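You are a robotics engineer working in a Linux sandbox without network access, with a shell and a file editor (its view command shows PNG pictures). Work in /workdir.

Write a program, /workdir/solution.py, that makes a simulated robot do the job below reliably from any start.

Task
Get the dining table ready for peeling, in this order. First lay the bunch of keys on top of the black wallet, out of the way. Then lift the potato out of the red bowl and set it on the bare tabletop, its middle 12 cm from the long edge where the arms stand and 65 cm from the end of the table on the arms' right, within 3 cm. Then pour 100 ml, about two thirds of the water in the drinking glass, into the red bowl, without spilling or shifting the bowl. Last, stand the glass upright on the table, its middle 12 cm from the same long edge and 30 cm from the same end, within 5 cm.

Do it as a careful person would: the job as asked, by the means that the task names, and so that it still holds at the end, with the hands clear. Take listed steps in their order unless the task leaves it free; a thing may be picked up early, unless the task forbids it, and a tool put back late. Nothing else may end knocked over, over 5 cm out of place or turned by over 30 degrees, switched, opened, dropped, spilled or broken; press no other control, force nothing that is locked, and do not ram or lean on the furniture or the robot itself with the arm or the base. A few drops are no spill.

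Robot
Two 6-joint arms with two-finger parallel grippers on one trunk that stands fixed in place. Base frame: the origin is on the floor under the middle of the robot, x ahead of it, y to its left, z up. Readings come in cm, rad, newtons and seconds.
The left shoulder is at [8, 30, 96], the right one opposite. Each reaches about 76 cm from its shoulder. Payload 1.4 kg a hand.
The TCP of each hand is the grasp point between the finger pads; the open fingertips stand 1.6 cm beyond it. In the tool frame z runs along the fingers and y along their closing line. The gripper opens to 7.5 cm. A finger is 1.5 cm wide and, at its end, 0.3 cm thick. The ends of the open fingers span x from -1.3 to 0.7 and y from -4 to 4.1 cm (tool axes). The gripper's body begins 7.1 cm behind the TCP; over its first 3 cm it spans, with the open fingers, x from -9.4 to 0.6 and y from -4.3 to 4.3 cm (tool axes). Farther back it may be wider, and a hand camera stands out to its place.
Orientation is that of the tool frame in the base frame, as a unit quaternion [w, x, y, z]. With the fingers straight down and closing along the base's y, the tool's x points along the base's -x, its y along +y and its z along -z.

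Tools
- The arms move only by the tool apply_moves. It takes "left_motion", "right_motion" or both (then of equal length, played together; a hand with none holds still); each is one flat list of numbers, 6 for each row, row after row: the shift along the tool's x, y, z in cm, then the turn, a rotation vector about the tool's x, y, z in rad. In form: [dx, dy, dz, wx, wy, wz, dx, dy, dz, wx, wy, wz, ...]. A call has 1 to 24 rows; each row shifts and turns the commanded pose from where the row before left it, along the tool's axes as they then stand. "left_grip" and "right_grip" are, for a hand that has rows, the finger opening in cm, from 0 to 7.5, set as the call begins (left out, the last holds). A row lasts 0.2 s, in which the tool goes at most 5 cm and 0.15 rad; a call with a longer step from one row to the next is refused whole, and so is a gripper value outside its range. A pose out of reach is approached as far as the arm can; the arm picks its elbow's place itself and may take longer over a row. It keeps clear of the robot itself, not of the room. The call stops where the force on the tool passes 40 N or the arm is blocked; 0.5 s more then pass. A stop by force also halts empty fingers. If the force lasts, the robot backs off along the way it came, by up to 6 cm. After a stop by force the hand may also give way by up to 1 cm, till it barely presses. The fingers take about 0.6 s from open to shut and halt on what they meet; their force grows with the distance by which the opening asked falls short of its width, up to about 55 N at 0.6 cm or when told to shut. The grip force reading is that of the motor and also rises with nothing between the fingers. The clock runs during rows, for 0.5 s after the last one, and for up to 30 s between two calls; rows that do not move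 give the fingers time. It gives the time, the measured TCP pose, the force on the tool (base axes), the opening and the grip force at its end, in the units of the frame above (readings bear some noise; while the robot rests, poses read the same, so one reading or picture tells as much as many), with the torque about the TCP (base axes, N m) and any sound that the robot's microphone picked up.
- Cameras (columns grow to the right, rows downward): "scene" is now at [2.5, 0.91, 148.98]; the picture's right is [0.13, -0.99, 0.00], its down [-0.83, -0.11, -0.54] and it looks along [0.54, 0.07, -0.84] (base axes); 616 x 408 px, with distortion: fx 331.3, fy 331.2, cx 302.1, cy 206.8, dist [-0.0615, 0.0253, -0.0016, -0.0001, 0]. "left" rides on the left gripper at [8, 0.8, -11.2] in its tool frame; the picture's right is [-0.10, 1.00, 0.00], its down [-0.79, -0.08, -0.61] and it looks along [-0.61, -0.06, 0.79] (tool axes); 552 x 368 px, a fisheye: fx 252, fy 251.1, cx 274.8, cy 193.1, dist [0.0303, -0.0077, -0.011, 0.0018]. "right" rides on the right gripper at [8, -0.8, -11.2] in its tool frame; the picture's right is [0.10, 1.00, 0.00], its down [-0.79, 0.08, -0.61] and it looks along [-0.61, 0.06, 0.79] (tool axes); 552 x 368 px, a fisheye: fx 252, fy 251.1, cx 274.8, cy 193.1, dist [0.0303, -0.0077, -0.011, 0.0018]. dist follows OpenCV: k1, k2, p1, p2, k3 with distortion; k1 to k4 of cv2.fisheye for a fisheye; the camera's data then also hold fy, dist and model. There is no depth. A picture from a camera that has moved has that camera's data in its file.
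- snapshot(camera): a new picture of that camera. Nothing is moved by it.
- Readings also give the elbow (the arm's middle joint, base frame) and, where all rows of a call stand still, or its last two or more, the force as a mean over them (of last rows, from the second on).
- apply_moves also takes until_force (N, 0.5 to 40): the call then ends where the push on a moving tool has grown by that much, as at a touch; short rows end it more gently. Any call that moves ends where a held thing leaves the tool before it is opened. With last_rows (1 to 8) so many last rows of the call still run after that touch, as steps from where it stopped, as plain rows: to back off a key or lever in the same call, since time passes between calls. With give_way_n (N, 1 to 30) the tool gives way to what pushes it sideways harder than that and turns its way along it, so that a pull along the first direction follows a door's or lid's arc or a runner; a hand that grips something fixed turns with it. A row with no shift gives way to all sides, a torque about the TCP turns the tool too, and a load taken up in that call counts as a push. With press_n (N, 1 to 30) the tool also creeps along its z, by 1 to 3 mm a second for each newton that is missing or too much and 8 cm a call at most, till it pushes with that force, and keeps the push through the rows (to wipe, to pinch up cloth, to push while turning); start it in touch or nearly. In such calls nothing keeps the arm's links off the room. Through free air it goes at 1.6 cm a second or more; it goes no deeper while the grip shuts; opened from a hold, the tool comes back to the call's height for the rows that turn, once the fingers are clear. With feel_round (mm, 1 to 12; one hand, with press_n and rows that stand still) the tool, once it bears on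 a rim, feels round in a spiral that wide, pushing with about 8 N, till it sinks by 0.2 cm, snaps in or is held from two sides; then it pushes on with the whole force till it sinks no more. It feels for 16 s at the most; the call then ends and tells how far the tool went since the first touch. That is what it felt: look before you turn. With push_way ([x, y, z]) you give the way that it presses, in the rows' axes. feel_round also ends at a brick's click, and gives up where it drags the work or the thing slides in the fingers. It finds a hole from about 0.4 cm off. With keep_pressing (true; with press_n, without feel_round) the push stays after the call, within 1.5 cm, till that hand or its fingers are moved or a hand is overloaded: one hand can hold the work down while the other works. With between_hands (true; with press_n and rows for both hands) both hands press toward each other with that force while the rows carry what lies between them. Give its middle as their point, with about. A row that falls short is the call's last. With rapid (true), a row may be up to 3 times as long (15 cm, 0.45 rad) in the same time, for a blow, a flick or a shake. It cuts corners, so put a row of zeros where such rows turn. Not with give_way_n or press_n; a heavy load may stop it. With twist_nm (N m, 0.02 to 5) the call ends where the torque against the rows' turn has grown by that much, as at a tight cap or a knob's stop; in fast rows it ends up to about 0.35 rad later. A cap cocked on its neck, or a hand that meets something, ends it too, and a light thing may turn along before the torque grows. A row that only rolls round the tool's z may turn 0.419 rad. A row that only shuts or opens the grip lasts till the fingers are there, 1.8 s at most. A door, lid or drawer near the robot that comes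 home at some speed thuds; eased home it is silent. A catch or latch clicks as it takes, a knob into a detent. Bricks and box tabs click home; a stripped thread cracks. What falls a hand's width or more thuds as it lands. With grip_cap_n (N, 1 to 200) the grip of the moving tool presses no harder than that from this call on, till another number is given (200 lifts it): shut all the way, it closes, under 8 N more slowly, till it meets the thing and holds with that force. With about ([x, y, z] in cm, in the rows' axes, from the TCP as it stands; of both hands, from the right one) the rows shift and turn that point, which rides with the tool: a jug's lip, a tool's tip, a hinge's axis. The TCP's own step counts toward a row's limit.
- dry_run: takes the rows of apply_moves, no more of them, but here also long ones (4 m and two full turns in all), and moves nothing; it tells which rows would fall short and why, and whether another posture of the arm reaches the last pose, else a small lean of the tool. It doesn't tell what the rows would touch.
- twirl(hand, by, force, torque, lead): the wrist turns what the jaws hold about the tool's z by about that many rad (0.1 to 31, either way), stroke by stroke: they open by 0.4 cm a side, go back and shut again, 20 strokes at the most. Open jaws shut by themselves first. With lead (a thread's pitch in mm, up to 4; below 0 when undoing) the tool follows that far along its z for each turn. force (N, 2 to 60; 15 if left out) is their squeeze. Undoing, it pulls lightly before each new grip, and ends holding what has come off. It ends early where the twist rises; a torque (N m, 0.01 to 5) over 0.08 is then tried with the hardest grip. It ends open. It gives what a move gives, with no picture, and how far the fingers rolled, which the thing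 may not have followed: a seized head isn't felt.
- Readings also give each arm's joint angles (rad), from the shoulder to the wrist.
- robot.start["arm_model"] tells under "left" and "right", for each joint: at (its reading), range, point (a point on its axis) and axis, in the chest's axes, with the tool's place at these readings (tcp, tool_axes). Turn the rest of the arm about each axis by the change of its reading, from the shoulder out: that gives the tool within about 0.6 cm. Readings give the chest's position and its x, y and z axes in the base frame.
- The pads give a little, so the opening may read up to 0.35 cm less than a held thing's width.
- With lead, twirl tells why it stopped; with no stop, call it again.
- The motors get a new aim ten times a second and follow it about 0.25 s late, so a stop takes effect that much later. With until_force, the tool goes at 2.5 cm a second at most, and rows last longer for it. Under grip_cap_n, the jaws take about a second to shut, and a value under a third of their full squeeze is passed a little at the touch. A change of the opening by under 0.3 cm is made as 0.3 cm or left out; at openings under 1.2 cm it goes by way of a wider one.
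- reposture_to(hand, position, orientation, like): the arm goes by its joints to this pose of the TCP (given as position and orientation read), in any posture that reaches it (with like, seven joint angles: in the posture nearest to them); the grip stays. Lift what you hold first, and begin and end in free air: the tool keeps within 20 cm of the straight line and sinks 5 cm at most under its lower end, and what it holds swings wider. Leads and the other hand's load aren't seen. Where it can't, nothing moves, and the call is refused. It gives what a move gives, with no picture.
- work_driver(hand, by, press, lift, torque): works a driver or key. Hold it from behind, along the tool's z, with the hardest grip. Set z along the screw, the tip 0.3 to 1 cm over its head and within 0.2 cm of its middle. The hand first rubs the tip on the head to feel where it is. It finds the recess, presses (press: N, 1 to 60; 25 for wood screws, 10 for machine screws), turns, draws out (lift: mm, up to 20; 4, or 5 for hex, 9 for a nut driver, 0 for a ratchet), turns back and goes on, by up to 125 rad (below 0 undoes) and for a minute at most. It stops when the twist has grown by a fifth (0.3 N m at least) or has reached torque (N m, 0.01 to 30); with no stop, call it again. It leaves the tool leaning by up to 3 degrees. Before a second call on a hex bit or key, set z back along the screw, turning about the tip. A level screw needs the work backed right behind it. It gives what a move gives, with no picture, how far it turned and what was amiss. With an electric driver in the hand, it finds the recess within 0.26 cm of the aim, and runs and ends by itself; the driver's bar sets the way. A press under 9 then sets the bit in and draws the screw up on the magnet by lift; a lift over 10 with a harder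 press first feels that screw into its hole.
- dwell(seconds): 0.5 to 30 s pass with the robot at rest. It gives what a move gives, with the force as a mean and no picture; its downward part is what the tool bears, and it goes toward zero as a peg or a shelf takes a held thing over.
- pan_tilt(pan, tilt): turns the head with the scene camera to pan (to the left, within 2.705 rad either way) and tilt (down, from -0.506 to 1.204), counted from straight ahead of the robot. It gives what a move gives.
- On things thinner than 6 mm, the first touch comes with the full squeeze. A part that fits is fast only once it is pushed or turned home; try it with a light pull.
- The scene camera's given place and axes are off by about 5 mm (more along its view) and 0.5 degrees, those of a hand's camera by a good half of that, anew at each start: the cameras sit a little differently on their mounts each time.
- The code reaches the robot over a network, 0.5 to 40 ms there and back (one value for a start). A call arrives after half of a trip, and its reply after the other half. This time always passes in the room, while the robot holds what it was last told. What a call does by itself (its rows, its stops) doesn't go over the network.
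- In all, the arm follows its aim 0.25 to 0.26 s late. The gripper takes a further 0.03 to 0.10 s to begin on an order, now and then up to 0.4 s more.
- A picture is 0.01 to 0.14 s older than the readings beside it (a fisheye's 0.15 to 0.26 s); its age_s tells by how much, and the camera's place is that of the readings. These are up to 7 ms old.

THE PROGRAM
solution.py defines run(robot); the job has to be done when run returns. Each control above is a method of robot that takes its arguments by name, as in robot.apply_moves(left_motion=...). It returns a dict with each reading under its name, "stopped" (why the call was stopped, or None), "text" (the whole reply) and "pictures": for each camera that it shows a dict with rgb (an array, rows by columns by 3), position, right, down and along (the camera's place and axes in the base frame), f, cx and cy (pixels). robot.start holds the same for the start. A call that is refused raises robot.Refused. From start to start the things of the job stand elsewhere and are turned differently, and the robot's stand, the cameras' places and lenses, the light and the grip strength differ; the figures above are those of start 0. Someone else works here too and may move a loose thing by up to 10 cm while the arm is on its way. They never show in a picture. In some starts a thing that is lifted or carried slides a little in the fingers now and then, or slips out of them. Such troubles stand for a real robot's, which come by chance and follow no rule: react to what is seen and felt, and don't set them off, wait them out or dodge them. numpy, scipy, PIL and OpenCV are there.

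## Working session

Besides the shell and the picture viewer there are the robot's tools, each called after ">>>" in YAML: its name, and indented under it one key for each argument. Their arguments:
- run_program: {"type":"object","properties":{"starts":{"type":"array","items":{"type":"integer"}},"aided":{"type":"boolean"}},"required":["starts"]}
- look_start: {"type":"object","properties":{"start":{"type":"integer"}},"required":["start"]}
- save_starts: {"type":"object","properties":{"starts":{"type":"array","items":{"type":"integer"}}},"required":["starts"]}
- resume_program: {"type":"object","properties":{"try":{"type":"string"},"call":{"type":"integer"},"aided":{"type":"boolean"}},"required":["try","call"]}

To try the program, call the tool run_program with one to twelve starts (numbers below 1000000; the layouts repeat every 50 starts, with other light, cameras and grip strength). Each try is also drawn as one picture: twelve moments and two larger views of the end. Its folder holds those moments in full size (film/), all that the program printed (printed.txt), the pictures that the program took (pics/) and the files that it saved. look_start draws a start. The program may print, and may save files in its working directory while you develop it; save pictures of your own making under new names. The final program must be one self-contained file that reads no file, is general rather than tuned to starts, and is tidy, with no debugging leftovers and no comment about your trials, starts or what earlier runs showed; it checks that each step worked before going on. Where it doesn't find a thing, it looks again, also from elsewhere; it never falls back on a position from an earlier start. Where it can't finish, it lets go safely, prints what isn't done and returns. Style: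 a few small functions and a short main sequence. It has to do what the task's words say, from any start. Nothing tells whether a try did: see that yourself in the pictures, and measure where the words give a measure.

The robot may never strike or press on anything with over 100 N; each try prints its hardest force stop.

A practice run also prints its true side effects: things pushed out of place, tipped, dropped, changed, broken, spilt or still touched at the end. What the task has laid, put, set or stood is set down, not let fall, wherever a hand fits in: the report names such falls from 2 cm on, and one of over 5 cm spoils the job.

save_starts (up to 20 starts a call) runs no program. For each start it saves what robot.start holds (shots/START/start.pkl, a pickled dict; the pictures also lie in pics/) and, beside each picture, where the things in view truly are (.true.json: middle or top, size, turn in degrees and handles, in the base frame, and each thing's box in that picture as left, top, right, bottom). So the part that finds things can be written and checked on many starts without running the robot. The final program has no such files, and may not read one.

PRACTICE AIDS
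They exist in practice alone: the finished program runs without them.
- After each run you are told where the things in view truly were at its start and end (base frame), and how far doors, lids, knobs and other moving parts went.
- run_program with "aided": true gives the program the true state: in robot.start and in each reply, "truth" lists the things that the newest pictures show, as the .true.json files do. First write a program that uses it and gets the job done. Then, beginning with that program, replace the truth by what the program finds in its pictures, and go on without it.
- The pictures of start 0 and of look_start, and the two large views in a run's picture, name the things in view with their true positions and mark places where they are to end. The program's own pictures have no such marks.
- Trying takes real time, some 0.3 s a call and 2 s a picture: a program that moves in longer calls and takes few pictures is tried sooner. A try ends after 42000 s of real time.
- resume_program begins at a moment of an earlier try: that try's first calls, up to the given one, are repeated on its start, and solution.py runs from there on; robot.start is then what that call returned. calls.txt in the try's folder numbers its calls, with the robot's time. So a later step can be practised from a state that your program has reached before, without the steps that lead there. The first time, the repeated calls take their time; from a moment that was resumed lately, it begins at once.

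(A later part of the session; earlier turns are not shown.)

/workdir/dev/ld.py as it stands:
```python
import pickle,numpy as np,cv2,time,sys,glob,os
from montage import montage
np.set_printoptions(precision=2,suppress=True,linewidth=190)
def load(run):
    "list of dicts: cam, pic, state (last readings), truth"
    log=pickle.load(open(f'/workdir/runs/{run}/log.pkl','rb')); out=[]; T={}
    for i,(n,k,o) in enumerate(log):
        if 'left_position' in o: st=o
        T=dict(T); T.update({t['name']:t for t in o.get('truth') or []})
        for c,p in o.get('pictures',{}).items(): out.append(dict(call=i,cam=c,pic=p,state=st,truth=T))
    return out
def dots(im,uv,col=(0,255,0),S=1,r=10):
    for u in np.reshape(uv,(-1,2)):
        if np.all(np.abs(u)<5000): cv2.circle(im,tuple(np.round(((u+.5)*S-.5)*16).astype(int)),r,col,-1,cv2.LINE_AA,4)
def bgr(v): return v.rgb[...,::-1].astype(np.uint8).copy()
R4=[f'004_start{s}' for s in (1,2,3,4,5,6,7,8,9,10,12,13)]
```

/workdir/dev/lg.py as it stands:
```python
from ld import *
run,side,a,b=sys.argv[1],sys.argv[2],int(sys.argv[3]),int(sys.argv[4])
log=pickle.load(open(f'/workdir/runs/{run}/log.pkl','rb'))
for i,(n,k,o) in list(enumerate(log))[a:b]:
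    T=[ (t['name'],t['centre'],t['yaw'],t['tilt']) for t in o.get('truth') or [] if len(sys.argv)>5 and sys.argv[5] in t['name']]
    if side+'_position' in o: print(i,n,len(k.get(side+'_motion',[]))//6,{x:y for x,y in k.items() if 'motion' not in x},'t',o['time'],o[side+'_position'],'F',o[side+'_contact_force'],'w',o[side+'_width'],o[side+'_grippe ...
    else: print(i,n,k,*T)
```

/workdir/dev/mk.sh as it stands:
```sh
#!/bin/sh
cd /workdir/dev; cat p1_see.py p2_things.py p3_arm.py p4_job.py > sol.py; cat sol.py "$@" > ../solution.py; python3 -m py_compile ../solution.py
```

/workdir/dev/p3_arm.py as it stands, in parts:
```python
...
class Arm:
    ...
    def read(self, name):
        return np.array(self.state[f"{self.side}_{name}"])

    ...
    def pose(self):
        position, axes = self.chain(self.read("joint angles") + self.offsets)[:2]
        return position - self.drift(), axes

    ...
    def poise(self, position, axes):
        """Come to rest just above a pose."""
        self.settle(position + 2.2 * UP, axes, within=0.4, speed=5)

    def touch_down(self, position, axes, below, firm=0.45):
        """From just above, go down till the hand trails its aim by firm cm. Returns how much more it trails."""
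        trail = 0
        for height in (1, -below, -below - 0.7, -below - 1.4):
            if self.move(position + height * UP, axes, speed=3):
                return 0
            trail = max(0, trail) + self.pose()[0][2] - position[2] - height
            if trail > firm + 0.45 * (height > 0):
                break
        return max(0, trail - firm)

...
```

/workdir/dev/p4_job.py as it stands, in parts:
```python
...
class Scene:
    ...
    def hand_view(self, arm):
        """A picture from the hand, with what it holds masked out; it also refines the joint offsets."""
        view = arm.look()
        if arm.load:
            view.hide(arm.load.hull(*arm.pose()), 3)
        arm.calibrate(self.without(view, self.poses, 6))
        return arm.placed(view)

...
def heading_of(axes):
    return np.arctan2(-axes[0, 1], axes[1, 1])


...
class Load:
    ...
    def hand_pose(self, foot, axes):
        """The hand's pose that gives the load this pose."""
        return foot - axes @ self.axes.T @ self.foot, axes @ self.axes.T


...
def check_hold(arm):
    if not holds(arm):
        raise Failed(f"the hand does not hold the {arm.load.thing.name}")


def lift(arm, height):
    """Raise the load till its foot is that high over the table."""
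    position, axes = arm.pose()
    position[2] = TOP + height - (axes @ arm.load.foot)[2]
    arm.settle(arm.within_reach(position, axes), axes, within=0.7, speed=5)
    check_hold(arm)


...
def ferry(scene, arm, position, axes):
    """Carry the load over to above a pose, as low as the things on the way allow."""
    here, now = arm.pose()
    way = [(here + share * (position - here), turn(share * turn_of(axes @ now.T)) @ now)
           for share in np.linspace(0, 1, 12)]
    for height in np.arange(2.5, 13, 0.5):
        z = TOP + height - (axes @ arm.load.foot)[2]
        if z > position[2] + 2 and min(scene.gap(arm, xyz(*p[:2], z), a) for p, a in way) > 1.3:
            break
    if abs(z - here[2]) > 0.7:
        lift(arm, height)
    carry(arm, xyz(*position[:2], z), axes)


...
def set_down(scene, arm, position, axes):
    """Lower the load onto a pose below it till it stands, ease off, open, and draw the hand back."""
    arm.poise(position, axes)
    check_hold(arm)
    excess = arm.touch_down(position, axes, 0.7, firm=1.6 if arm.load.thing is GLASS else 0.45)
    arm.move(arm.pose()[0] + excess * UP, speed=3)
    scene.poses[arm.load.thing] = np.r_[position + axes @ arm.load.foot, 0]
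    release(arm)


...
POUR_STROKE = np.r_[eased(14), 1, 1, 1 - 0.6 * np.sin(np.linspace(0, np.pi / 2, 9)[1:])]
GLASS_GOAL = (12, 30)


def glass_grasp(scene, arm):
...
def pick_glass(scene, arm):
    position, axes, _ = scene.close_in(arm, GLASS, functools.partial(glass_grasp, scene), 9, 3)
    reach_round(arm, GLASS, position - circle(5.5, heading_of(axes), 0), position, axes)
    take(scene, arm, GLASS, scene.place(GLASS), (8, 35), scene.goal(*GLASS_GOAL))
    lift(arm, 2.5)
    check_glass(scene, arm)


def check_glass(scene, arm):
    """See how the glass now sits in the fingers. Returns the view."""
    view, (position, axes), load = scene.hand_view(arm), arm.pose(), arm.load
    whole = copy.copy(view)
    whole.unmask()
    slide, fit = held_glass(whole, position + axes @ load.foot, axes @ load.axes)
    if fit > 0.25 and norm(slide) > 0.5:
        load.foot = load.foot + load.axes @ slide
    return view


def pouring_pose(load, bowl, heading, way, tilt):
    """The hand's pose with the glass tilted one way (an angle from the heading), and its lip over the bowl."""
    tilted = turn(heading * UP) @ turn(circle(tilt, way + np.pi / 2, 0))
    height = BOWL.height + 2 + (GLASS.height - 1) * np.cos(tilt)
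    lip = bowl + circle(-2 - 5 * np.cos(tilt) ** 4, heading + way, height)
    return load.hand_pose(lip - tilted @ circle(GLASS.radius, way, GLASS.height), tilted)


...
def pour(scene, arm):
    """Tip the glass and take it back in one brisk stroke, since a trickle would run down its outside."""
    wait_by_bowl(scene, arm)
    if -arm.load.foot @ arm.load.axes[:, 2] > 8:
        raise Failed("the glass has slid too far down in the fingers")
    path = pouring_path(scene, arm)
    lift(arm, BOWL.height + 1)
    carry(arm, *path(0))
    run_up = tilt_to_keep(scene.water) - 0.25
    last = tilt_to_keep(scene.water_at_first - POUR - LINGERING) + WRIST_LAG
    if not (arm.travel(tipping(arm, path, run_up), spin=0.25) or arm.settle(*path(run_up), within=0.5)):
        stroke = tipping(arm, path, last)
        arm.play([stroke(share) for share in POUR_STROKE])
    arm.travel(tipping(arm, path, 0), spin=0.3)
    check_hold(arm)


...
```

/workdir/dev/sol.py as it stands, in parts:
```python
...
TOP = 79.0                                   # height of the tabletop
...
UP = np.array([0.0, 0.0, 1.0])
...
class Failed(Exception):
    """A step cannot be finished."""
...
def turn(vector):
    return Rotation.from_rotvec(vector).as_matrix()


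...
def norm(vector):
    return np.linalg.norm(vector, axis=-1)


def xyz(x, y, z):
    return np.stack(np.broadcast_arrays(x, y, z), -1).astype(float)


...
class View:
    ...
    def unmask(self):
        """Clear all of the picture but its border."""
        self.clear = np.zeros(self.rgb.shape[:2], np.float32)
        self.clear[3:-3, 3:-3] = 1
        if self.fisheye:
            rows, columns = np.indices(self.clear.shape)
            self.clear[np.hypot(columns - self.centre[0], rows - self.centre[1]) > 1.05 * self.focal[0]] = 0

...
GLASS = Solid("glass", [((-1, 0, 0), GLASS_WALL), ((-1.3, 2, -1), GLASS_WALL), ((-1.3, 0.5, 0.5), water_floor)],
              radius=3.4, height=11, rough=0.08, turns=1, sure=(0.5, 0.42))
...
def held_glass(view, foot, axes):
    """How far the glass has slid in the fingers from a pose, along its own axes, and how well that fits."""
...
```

View /workdir/runs/046_start216/film.png

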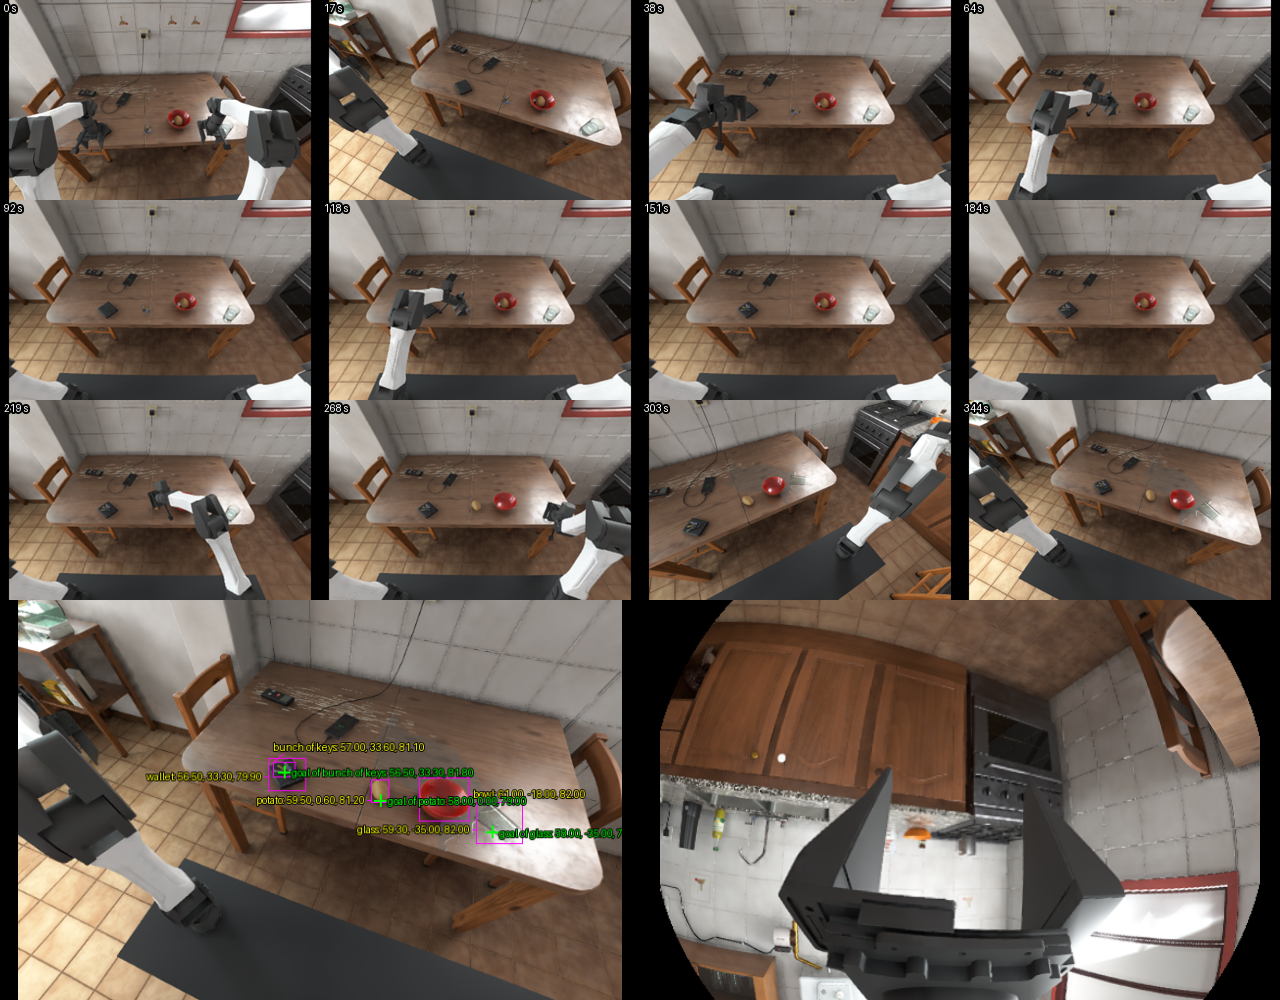

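```bash
cd /workdir/dev; grep -l "held slide \[[^]]* -[1-9]\.[0-9]*\]" ../runs/0[34]*/printed.txt; grep -H "held slide \[[^]]* -[1-9]\.[0-9]* *\]" ../runs/0[34]*/printed.txt | cut -c1-170; echo; python3 lg.py 044_start207 right 123 151 glass | cut -c1-200 | grep -v "snapshot\|pan_tilt"; echo;  python3 lg.py 045_start214 right 166 182 glass | cut -c1-200| grep -v "snapshot\|pan_tilt"; python3 - <<'E'
import pickle,numpy as np
from scipy.spatial.transform import Rotation as R
np.set_printoptions(precision=2,suppress=True)
log=pickle.load(open('/workdir/runs/046_start216/log.pkl','rb'))
for i in (146,147,153,154,155):
    n,k,o=log[i]; prev=[l[2] for l in log[:i] if 'right_position' in l[2]][-1]
    p=np.array(prev['right_position']); q=prev['right_orientation']; A=R.from_quat([*q[1:],q[0]]).as_matrix(); print(i,p, prev['right_joint angles'])
    for r in np.reshape(k['right_motion'],(-1,6)):
        p=p+A@r[:3]; A=A@R.from_rotvec(r[3:]).as_matrix(); print('    ',p,np.degrees(r[3:]))
print(log[155][2]['text'])
E
```

```text
../runs/036_start60/printed.txt
../runs/040_start107/printed.txt
../runs/044_start207/printed.txt
../runs/045_start214/printed.txt
../runs/046_start216/printed.txt
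../runs/036_start60/printed.txt:132   held slide [ 0.43  0.11 -1.05] q 0.28 tilt 0.5 0 err [ 0.51  0.47 -1.06]
../runs/036_start63/printed.txt:175   held slide [-0.27  0.07 -1.  ] q 0.49 tilt 0.1 3 err [ 0.02 -0.01  0.07]
../runs/040_start107/printed.txt:100   held slide [-0.37 -0.   -2.32] q 0.48 tilt 0.2 0 err [ 0.24 -0.22  0.08]
../runs/044_start207/printed.txt:137   held slide [-0.34 -0.26 -2.77] q 0.38 tilt 2.3 5 err [ 0.13  0.32 -0.16]
../runs/045_start214/printed.txt:180   held slide [ 0.19  0.06 -4.23] q 0.46 tilt 4.3 2 err [ 0.07  0.21 -0.11]
../runs/046_start216/printed.txt:149   held slide [-0.42 -0.04 -2.68] q 0.51 tilt 0.1 0 err [-0.08 -0.07  0.08]

123 apply_moves 5 {'grip_cap_n': 35, 'right_grip': 0.0} t 217.8 [61.44, -50.91, 81.79] F [-4.3, 2.7, 0.8] w 5.85 32.1  ('glass', [60.3, -51.2, 84.6], 88.0, 1)
124 apply_moves 3 {} t 219.0 [60.48, -50.56, 82.12] F [3.0, -1.7, -6.3] w 5.85 31.8  ('glass', [59.5, -50.9, 84.7], 87.0, 4)
125 apply_moves 3 {} t 220.1 [60.81, -50.68, 83.48] F [1.2, 0.4, -5.1] w 5.85 31.9  ('glass', [59.7, -51.0, 86.1], 87.0, 3)
126 apply_moves 2 {} t 221.0 [61.17, -50.86, 84.0] F [-2.2, 1.1, -3.9] w 5.85 32.0  ('glass', [60.0, -51.1, 86.6], 87.0, 2)
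127 dwell 0 {'seconds': 0.5} t 222.0 [61.19, -50.82, 84.04] F [2.6, 0.0, -4.2] w 5.85 31.6  ('glass', [60.0, -51.1, 86.7], 87.0, 2)
130 dwell 0 {'seconds': 0.5} t 224.2 [61.2, -50.81, 84.07] F [1.8, -1.3, -5.3] w 5.85 31.8  ('glass', [60.1, -51.1, 86.7], 87.0, 2)
132 apply_moves 12 {} t 227.2 [59.18, -33.87, 84.63] F [4.8, -0.2, -3.5] w 6.16 31.0  ('glass', [57.7, -34.4, 84.7], 114.0, 5)
134 dwell 0 {'seconds': 0.5} t 229.2 [59.18, -33.86, 84.63] F [4.0, -0.6, -3.5] w 6.16 30.2  ('glass', [57.7, -34.4, 84.7], 114.0, 5)
136 dwell 0 {'seconds': 0.5} t 230.2 [59.17, -33.85, 84.63] F [3.7, -1.0, -3.1] w 6.16 30.6  ('glass', [57.7, -34.4, 84.7], 114.0, 5)
138 apply_moves 3 {} t 231.6 [58.47, -33.62, 86.16] F [-0.3, -0.3, -5.5] w 6.16 30.7  ('glass', [57.0, -34.2, 86.2], 114.0, 4)
139 apply_moves 2 {} t 232.5 [59.05, -33.8, 87.17] F [0.2, 0.5, -5.7] w 6.16 30.7  ('glass', [57.6, -34.3, 87.2], 114.0, 5)
140 apply_moves 3 {} t 233.7 [59.75, -34.7, 87.47] F [-5.8, -0.7, -2.0] w 6.16 30.0  ('glass', [58.3, -35.1, 87.5], 107.0, 3)
141 dwell 0 {'seconds': 0.5} t 234.7 [59.76, -34.7, 87.48] F [-4.8, -0.5, -0.7] w 6.16 31.2  ('glass', [58.3, -35.1, 87.5], 107.0, 3)
143 apply_moves 2 {} t 235.8 [59.99, -34.73, 86.67] F [-2.9, -0.6, -2.3] w 6.16 31.0  ('glass', [58.5, -35.1, 86.7], 107.0, 3)
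144 apply_moves 2 {} t 236.7 [60.23, -34.92, 85.96] F [-0.5, 0.0, -1.1] w 6.16 30.6  ('glass', [58.8, -35.2, 86.0], 106.0, 3)
145 apply_moves 4 {} t 238.0 [60.42, -34.63, 84.53] F [1.4, -1.2, 0.4] w 6.14 30.2  ('glass', [58.9, -35.1, 84.6], 107.0, 3)
146 apply_moves 3 {} t 239.2 [60.66, -34.97, 84.4] F [-1.2, 0.9, 2.1] w 6.16 31.4  ('glass', [59.1, -35.1, 84.6], 107.0, 2)
147 apply_moves 2 {} t 240.1 [60.68, -34.98, 84.42] F [3.1, 0.8, -3.7] w 6.16 30.7  ('glass', [59.1, -35.1, 84.6], 107.0, 2)
148 apply_moves 5 {'right_grip': 7.5} t 241.6 [60.73, -34.98, 84.48] F [2.0, 0.0, -2.8] w 7.5 0.1  ('glass', [59.1, -35.4, 84.5], 107.0, 0)
149 apply_moves 10 {} t 244.1 [52.19, -33.93, 87.31] F [3.1, -1.0, -1.5] w 7.5 0.0  ('glass', [59.1, -35.4, 84.5], 107.0, 0)
150 apply_moves 2 {'right_grip': 7.5} t 245.0 [52.19, -33.93, 87.3] F [3.9, -0.6, -0.7] w 7.5 0.1  ('glass', [59.1, -35.4, 84.5], 107.0, 0)

166 apply_moves 5 {'grip_cap_n': 35, 'right_grip': 0.0} t 290.1 [64.07, -31.17, 84.39] F [-2.9, -0.1, 1.0] w 6.26 31.0  ('glass', [64.2, -31.4, 84.5], -73.0, 0)
167 apply_moves 3 {} t 291.2 [63.23, -31.1, 84.73] F [0.5, 0.4, -4.7] w 6.26 31.2  ('glass', [63.4, -31.3, 84.7], -73.0, 3)
168 apply_moves 3 {} t 292.4 [63.4, -31.17, 85.88] F [-3.1, 0.5, -6.4] w 6.26 31.0  ('glass', [63.5, -31.3, 85.8], -73.0, 2)
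169 apply_moves 2 {} t 293.3 [63.81, -31.12, 86.67] F [-4.8, 0.7, -5.3] w 6.26 30.5  ('glass', [63.9, -31.3, 86.6], -73.0, 1)
170 dwell 0 {'seconds': 0.5} t 294.3 [63.82, -31.13, 86.7] F [-0.2, 0.7, -5.9] w 6.26 30.8  ('glass', [63.9, -31.3, 86.6], -73.0, 1)
173 dwell 0 {'seconds': 0.5} t 296.7 [63.85, -31.11, 86.75] F [0.1, -1.4, -5.3] w 6.26 31.3  ('glass', [63.9, -31.3, 86.6], -73.0, 1)
175 apply_moves 7 {} t 298.7 [58.16, -33.06, 88.67] F [5.9, -1.2, -3.2] w 6.5 31.1  ('glass', [58.7, -33.2, 84.6], -98.0, 2)
177 dwell 0 {'seconds': 0.5} t 300.8 [58.15, -33.05, 88.67] F [4.6, -1.2, -2.7] w 6.5 30.6  ('glass', [58.7, -33.2, 84.6], -98.0, 2)
179 dwell 0 {'seconds': 0.5} t 301.8 [58.15, -33.05, 88.67] F [4.8, -1.8, -2.8] w 6.5 31.3  ('glass', [58.7, -33.2, 84.6], -98.0, 2)
181 apply_moves 3 {} t 303.1 [56.76, -32.97, 88.83] F [-0.5, 0.0, -7.9] w 6.5 30.9  ('glass', [57.0, -33.0, 84.6], -98.0, 2)
146 [ 50.47 -44.17  83.07] [-0.295, 0.463, 0.0, 2.321, -0.693, 1.609, -0.005]
     [ 50.7  -44.24  84.66] [ 0.01 -1.2   0.04]
     [ 50.68 -44.24  85.87] [ 0. -0.  0.]
     [ 50.66 -44.23  86.52] [ 0. -0.  0.]
147 [ 49.2  -43.7   83.37] [-0.291, 0.401, 0.0, 2.314, -0.548, 1.614, -0.003]
     [ 49.71 -43.89  84.15] [-0.01 -1.83  0.04]
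     [ 50.3  -44.12  85.2 ] [-0.03 -2.09  0.08]
     [ 50.62 -44.25  85.76] [-0.01 -1.13  0.04]
153 [ 50.31 -44.19  85.99] [-0.295, 0.358, 0.0, 2.304, -0.571, 1.609, -0.007]
     [ 50.13 -44.14  86.34] [-0.01  0.7  -0.02]
     [ 50.14 -44.14  87.42] [ 0. -0.  0.]
     [ 50.14 -44.14  87.99] [ 0. -0.  0.]
154 [ 49.95 -44.09  87.49] [-0.297, 0.298, 0.0, 2.29, -0.48, 1.609, -0.007]
     [ 50.2  -43.97  87.86] [-0.19 -0.49 -0.1 ]
     [ 50.46 -43.86  88.24] [-0.19 -0.49 -0.1 ]
155 [ 50.18 -43.98  88.07] [-0.291, 0.288, 0.0, 2.278, -0.464, 1.611, -0.007]
     [ 50.37 -43.52  87.37] [-0.7   0.87 -0.41]
     [ 51.15 -42.5   87.15] [-1.72  0.18 -0.96]
     [ 52.34 -41.05  87.15] [-2.48 -0.15 -1.38]
     [ 53.75 -39.32  87.16] [-2.94 -0.18 -1.63]
     [ 55.24 -37.49  87.16] [-3.1  -0.18 -1.71]
     [ 56.65 -35.75  87.17] [-2.95 -0.17 -1.62]
     [ 57.84 -34.29  87.17] [-2.49 -0.14 -1.36]
     [ 58.67 -33.27  87.18] [-1.72 -0.09 -0.94]
     [ 58.97 -32.89  87.18] [-0.64 -0.04 -0.35]
time: 280.6
left_position: [20.44, 67.37, 106.28]
left_orientation: [0.267, -0.534, 0.782, 0.179]
left_contact_force: [1.4, 0.7, -1.1]
left_ft_torque: [0.05, -0.01, -0.04]
left_width: 7.5
left_gripper_force: 0.0
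left_joint angles: [-1.204, 0.091, 0.0, 1.491, 0.906, 1.562, -0.003]
left_elbow: [7.61, 34.12, 122.3]
right_position: [58.6, -35.9, 91.09]
right_orientation: [0.538, 0.002, 0.843, -0.031]
right_contact_force: [-0.2, -0.1, 0.0]
right_ft_torque: [0.04, 0.02, -0.05]
right_width: 3.22
right_gripper_force: 0.1
right_joint angles: [-0.124, 0.415, 0.0, 2.03, -0.44, 1.513, -0.082]
right_elbow: [18.58, -31.6, 120.1]
right joints allow a turn about the tool's z of: [2.094, -1.92]
chest position: [-0.01, 0.02, 95.99]
chest axes: [[1.0, 0.0, 0.0], [0.0, 1.0, 0.0], [0.0, 0.0, 1.0]]
head pan, tilt: [0.0, 0.85]
stopped in row 7 (right hand): the held thing left the tool; the commanded pose is now the measured one
```

```bash
cd /workdir/dev; cat > rows.py <<'E'
import pickle,sys,numpy as np
from scipy.spatial.transform import Rotation as R
np.set_printoptions(precision=2,suppress=True,linewidth=200)
run,side,a,b=sys.argv[1],sys.argv[2],int(sys.argv[3]),int(sys.argv[4])
log=pickle.load(open(f'/workdir/runs/{run}/log.pkl','rb'))
for i in range(a,b):
    n,k,o=log[i]
    if side+'_motion' not in k: continue
    prev=[l[2] for l in log[:i] if side+'_position' in l[2]][-1]
    p0=p=np.array(prev[side+'_position']); q=prev[side+'_orientation']; A=R.from_quat([*q[1:],q[0]]).as_matrix()
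    for r in np.reshape(k[side+'_motion'],(-1,6)):
        p=p+A@r[:3]; A=A@R.from_rotvec(r[3:]).as_matrix()
    print(i,len(k[side+'_motion'])//6,'cmd',p-p0,'got',o[side+'_position']-p0,'at',o[side+'_position'],'dq',np.degrees(np.array(o[side+'_joint angles'])-prev[side+'_joint angles']),'q3 %.2f'%o[side+'_joint angles'][3])
E
python3 rows.py 046_start217 right 88 97; echo; python3 rows.py 046_start218 right 102 112;  echo; python3 rows.py 046_start250 right 106 117; echo;  python3 rows.py 046_start251 right 96 107
```

```text
88 8 cmd [0.1  0.03 8.16] got [-1.09 -0.04  4.68] at [60.24, -17.79, 86.01] dq [ 0.23 -4.41  0.   -5.79 14.09 -0.34  0.  ] q3 1.39
89 3 cmd [ 1.43 -0.49  2.49] got [ 1.02 -0.19  2.47] at [61.26, -17.98, 88.48] dq [-0.4  -2.18  0.   -0.11 -1.6   0.    0.  ] q3 1.39
90 12 cmd [-3.02 18.33 -1.47] got [-2.28 17.7   0.24] at [58.98, -0.28, 88.72] dq [ 14.78   9.45   0.   -16.79   5.9  -10.26 -11.4 ] q3 1.09
91 6 cmd [-0.16  0.36 -6.01] got [ 0.23  0.55 -5.58] at [59.21, 0.27, 83.14] dq [ 0.23  5.5   0.    2.35 -7.1  -0.74  0.  ] q3 1.13
92 2 cmd [ 0.16 -0.52  1.08] got [-0.39 -0.5  -1.06] at [58.82, -0.23, 82.08] dq [-0.34 -0.29  0.    2.92 -2.01 -0.17  0.23] q3 1.19
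93 2 cmd [0.13 0.67 1.3 ] got [0.   0.37 0.89] at [58.82, 0.14, 82.97] dq [ 0.34 -1.09  0.    0.52 -0.57  0.11  0.17] q3 1.19
94 2 cmd [ 0.23 -0.57 -2.3 ] got [0.62 0.   0.16] at [59.44, 0.14, 83.13] dq [-0.23  0.52  0.   -0.69 -0.92  0.06 -0.46] q3 1.18
95 2 cmd [0.04 0.02 1.97] got [-0.17 -0.07  0.11] at [59.27, 0.07, 83.24] dq [ 0.    0.06  0.   -1.15  2.01  0.    0.  ] q3 1.16
96 5 cmd [0. 0. 0.] got [0.33 0.15 0.62] at [59.6, 0.22, 83.86] dq [ 0.   -0.4   0.   -0.06 -0.57  0.   -0.11] q3 1.16

102 8 cmd [0.11 0.   8.24] got [-1.04 -0.2   4.56] at [65.01, -22.9, 86.38] dq [ 0.   -4.01  0.   -5.33 12.83  0.   -0.11] q3 1.17
103 3 cmd [1.34 0.22 2.62] got [1.2  0.37 2.61] at [66.21, -22.53, 88.99] dq [ 0.11 -0.92  0.   -2.29 -0.23 -0.11  0.4 ] q3 1.13
104 11 cmd [-3.78 16.85 -1.51] got [-3.24 16.36  0.37] at [62.97, -6.17, 89.36] dq [14.38  2.41  0.   -5.21  2.18 -6.19 -7.56] q3 1.04
105 6 cmd [ 0.28  0.66 -6.11] got [ 0.6   0.82 -5.51] at [63.57, -5.35, 83.85] dq [ 0.34  5.39  0.    2.81 -8.59 -0.92  0.29] q3 1.09
106 2 cmd [ 0.09 -0.74  0.17] got [ 0.05 -0.31 -0.12] at [63.62, -5.66, 83.73] dq [-0.34  0.    0.    0.23  0.    0.    0.  ] q3 1.09
107 3 cmd [-0.52  0.35 -1.95] got [-0.44  0.15 -1.62] at [63.18, -5.51, 82.11] dq [ 0.34  0.74  0.    2.29 -2.58  0.11  0.11] q3 1.13
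108 3 cmd [ 0.38 -0.49 -1.43] got [ 0.58 -0.07 -0.65] at [63.76, -5.58, 81.46] dq [-0.34  1.2   0.    0.   -2.41  0.    0.  ] q3 1.13
109 2 cmd [0.22 0.09 1.45] got [-0.21  0.03  0.14] at [63.55, -5.55, 81.6] dq [ 0.23 -0.11  0.   -0.52  1.38  0.11  0.  ] q3 1.12
110 5 cmd [0. 0. 0.] got [ 0.01 -0.01 -0.06] at [63.56, -5.56, 81.54] dq [ 0.    0.    0.    0.    0.   -0.11  0.  ] q3 1.12
111 7 cmd [-2.86 -1.25  5.7 ] got [-2.21 -1.17  5.62] at [61.35, -6.73, 87.16] dq [ -0.29 -11.69   0.     9.11   1.43  -0.11  -0.11] q3 1.28

106 8 cmd [-0.43 -0.11  7.8 ] got [-1.41 -0.39  5.42] at [64.81, -12.75, 87.64] dq [ 0.11 -4.76  0.   -5.84 14.27 -0.17  0.  ] q3 1.00
107 3 cmd [ 1.07 -0.21  1.85] got [0.82 0.   1.41] at [65.63, -12.75, 89.05] dq [-0.17 -0.69  0.   -0.57 -1.38  0.4   0.  ] q3 0.99
108 12 cmd [-5.99 16.84 -0.38] got [-5.43 16.41  1.62] at [60.2, 3.66, 90.67] dq [ 12.78  -1.78   0.     2.98  -8.02 -14.73 -15.01] q3 1.05
109 8 cmd [ 2.21  1.71 -6.9 ] got [ 2.48  2.01 -6.61] at [62.68, 5.67, 84.06] dq [  0.23  15.18   0.   -14.38   0.23  -0.69   0.23] q3 0.80
110 2 cmd [ 0.33 -0.74  0.87] got [-0.14 -0.57 -1.04] at [62.54, 5.1, 83.02] dq [-0.4  -0.11  0.    2.18 -1.09  0.    0.06] q3 0.83
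111 2 cmd [-0.2   0.68  0.92] got [-0.05  0.29  0.59] at [62.49, 5.39, 83.61] dq [ 0.29 -0.69  0.    0.34 -0.34  0.29  0.4 ] q3 0.84
112 2 cmd [-0.12 -0.26 -2.25] got [ 0.12  0.11 -0.25] at [62.61, 5.5, 83.36] dq [ 0.    0.11  0.    0.74 -1.66 -0.29 -0.06] q3 0.85
113 5 cmd [ 0.09 -0.46 -2.41] got [ 0.27 -0.11 -1.45] at [62.88, 5.39, 81.91] dq [-0.11  1.49  0.    0.52 -2.23  0.4  -0.23] q3 0.86
114 3 cmd [0.28 0.15 2.89] got [-0.17 -0.16  0.21] at [62.71, 5.23, 82.12] dq [-0.11 -0.29  0.   -0.17  1.32 -0.11 -0.11] q3 0.86
115 5 cmd [0. 0. 0.] got [0.16 0.1  0.5 ] at [62.87, 5.33, 82.62] dq [ 0.   -0.4   0.    0.   -0.29  0.11  0.  ] q3 0.86
116 7 cmd [-3.01 -1.83  4.57] got [-2.46 -1.63  5.78] at [60.41, 3.7, 88.4] dq [ -0.06 -14.32   0.    14.9   -2.12  -0.11  -0.06] q3 1.12

96 8 cmd [0.3  0.15 8.22] got [-0.99 -0.17  5.04] at [60.47, -13.22, 85.96] dq [ 0.   -4.41  0.   -5.56 13.06 -0.52  0.  ] q3 1.21
97 3 cmd [1.22 0.19 2.09] got [1.01 0.17 2.06] at [61.48, -13.05, 88.02] dq [ 0.11 -1.09  0.   -1.32 -0.8   0.92  0.11] q3 1.19
98 13 cmd [-5.09 16.52 -1.68] got [-4.49 16.19 -0.13] at [56.99, 3.14, 87.89] dq [ 12.49   5.39   0.    -9.4    1.72 -16.62 -16.79] q3 1.02
99 6 cmd [ 1.42  1.44 -5.35] got [ 1.24  1.66 -5.36] at [58.23, 4.8, 82.53] dq [ 0.63  9.4   0.   -5.61 -3.5  -0.4  -0.4 ] q3 0.93
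100 2 cmd [ 0.22 -0.85  0.67] got [ 0.15 -0.69 -0.44] at [58.38, 4.11, 82.09] dq [-0.74 -0.52  0.    1.89 -1.32  0.    0.57] q3 0.96
101 2 cmd [-0.41  0.64  0.25] got [-0.26  0.2  -0.03] at [58.12, 4.31, 82.06] dq [ 0.34 -0.4   0.    0.92 -0.57  0.11 -0.17] q3 0.97
102 2 cmd [-0.24  0.   -2.17] got [ 0.15  0.3  -0.1 ] at [58.27, 4.61, 81.96] dq [ 0.17  0.23  0.    0.17 -1.32 -0.11  0.  ] q3 0.98
103 5 cmd [ 0.1  -0.57 -2.54] got [ 0.42  0.   -1.59] at [58.69, 4.61, 80.37] dq [-0.17  1.78  0.    0.74 -3.21  0.17  0.17] q3 0.99
104 3 cmd [0.3  0.2  2.94] got [-0.15 -0.17  0.11] at [58.54, 4.44, 80.48] dq [-0.11  0.    0.   -0.8   1.83  0.    0.  ] q3 0.98
105 5 cmd [0. 0. 0.] got [-0.05  0.06  0.06] at [58.49, 4.5, 80.54] dq [ 0.11 -0.11  0.    0.    0.    0.11  0.  ] q3 0.98
106 7 cmd [-2.61 -1.93  5.18] got [-2.15 -1.56  6.35] at [56.34, 2.94, 86.89] dq [ -0.11 -13.01   0.    10.49   1.38  -0.11   0.  ] q3 1.16
```

```bash
cd /workdir/dev; python3 - <<'E'
def rep(a,b,n=1):
    global s
    assert s.count(a)==n,(a,s.count(a))
    s=s.replace(a,b)
s=open('p3_arm.py').read()
rep('''        """From just above, go down till the hand trails its aim by firm cm. Returns how much more it trails."""
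''','''        """From just above, go down till the hand trails its aim by firm cm. Returns how much more it trails.

        The first step only takes up the joints' friction.
        """
''')
rep('if trail > firm + 0.45 * (height > 0):','if height < 0 and trail > firm:')
open('p3_arm.py','w').write(s)

s=open('p4_job.py').read()
rep('''    for height in np.arange(2.5, 13, 0.5):
        z = TOP + height - (axes @ arm.load.foot)[2]
        if z > position[2] + 2 and min(''','''    lowest = GLASS_LOW if arm.load.thing is GLASS else 2.5
    for height in np.arange(lowest, 13, 0.5):
        z = TOP + height - (axes @ arm.load.foot)[2]
        if z > position[2] + lowest - 0.5 and min(''')
rep('''    arm.poise(position, axes)
    check_hold(arm)
    excess''','''    if arm.pose()[0][2] > position[2] + 2.2 or norm((arm.pose()[0] - position)[:2]) > 1:
        arm.poise(position, axes)
    check_hold(arm)
    excess''')
rep('''    lift(arm, 2.5)
    check_glass''','''    lift(arm, GLASS_LOW)
    check_glass''')
rep('''GLASS_GOAL = (12, 30)
''','''GLASS_GOAL = (12, 30)
GLASS_LOW = 1.8                              # carried this low, a glass that slips comes to stand on the table
''')
a=s.index('def check_glass'); b=s.index('def pouring_pose')
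s=s[:a]+'''def check_glass(scene, arm):
    """See that the glass still sits well in the fingers, or else stand it down on the spot. Returns the view."""
    view, (position, axes), load = scene.hand_view(arm), arm.pose(), arm.load
    whole = copy.copy(view)
    whole.unmask()
    slide, fit = held_glass(whole, position + axes @ load.foot, axes @ load.axes)
    if fit > 0.25 and norm(slide) > 0.5:
        load.foot = load.foot + load.axes @ slide
        if slide[2] < -1:
            spot = xyz(*(position + axes @ load.foot)[:2], TOP)
            set_down(scene, arm, *load.hand_pose(spot, turn(heading_of(axes) * UP)))
            raise Failed("the glass has slid in the fingers")
    return view


'''+s[b:]
rep('''    if -arm.load.foot @ arm.load.axes[:, 2] > 8:
        raise Failed("the glass has slid too far down in the fingers")
''','')
open('p4_job.py','w').write(s)
E
grep -n "def set_down" -A14 p4_job.py; grep -n "def ferry" -A16 p4_job.py
```

```text
264:def set_down(scene, arm, position, axes):
265-    """Lower the load onto a pose below it till it stands, ease off, open, and draw the hand back."""
266-    if arm.pose()[0][2] > position[2] + 2.2 or norm((arm.pose()[0] - position)[:2]) > 1:
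267-        arm.poise(position, axes)
268-    check_hold(arm)
269-    excess = arm.touch_down(position, axes, 0.7, firm=1.6 if arm.load.thing is GLASS else 0.45)
270-    arm.move(arm.pose()[0] + excess * UP, speed=3)
271-    scene.poses[arm.load.thing] = np.r_[position + axes @ arm.load.foot, 0]
272-    release(arm)
273-
274-
275-def put(scene, arm, goal, slack):
276-    """Carry the load to a goal on the table, and set it down there or up to slack beside it."""
277-    ferry(scene, arm, *landing(scene, arm, goal, slack))
278-    if arm.load.thing is GLASS:
239:def ferry(scene, arm, position, axes):
240-    """Carry the load over to above a pose, as low as the things on the way allow."""
241-    here, now = arm.pose()
242-    way = [(here + share * (position - here), turn(share * turn_of(axes @ now.T)) @ now)
243-           for share in np.linspace(0, 1, 12)]
244-    lowest = GLASS_LOW if arm.load.thing is GLASS else 2.5
245-    for height in np.arange(lowest, 13, 0.5):
246-        z = TOP + height - (axes @ arm.load.foot)[2]
247-        if z > position[2] + lowest - 0.5 and min(scene.gap(arm, xyz(*p[:2], z), a) for p, a in way) > 1.3:
248-            break
249-    if abs(z - here[2]) > 0.7:
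250-        lift(arm, height)
251-    carry(arm, xyz(*position[:2], z), axes)
252-
253-
254-def landing(scene, arm, goal, slack, ignored=()):
255-    """The hand's pose that stands its load at a goal, or up to slack beside it."""
```

```bash
cd /workdir/dev; python3 - <<'E'
s=open('p4_job.py').read()
a="    if arm.pose()[0][2] > position[2] + 2.2 or norm((arm.pose()[0] - position)[:2]) > 1:\n"
assert a in s
s=s.replace(a,"    if arm.pose()[0][2] > position[2] + 0.8:\n")
open('p4_job.py','w').write(s)
E
./mk.sh dbg.py
```

```text
(no output)
```

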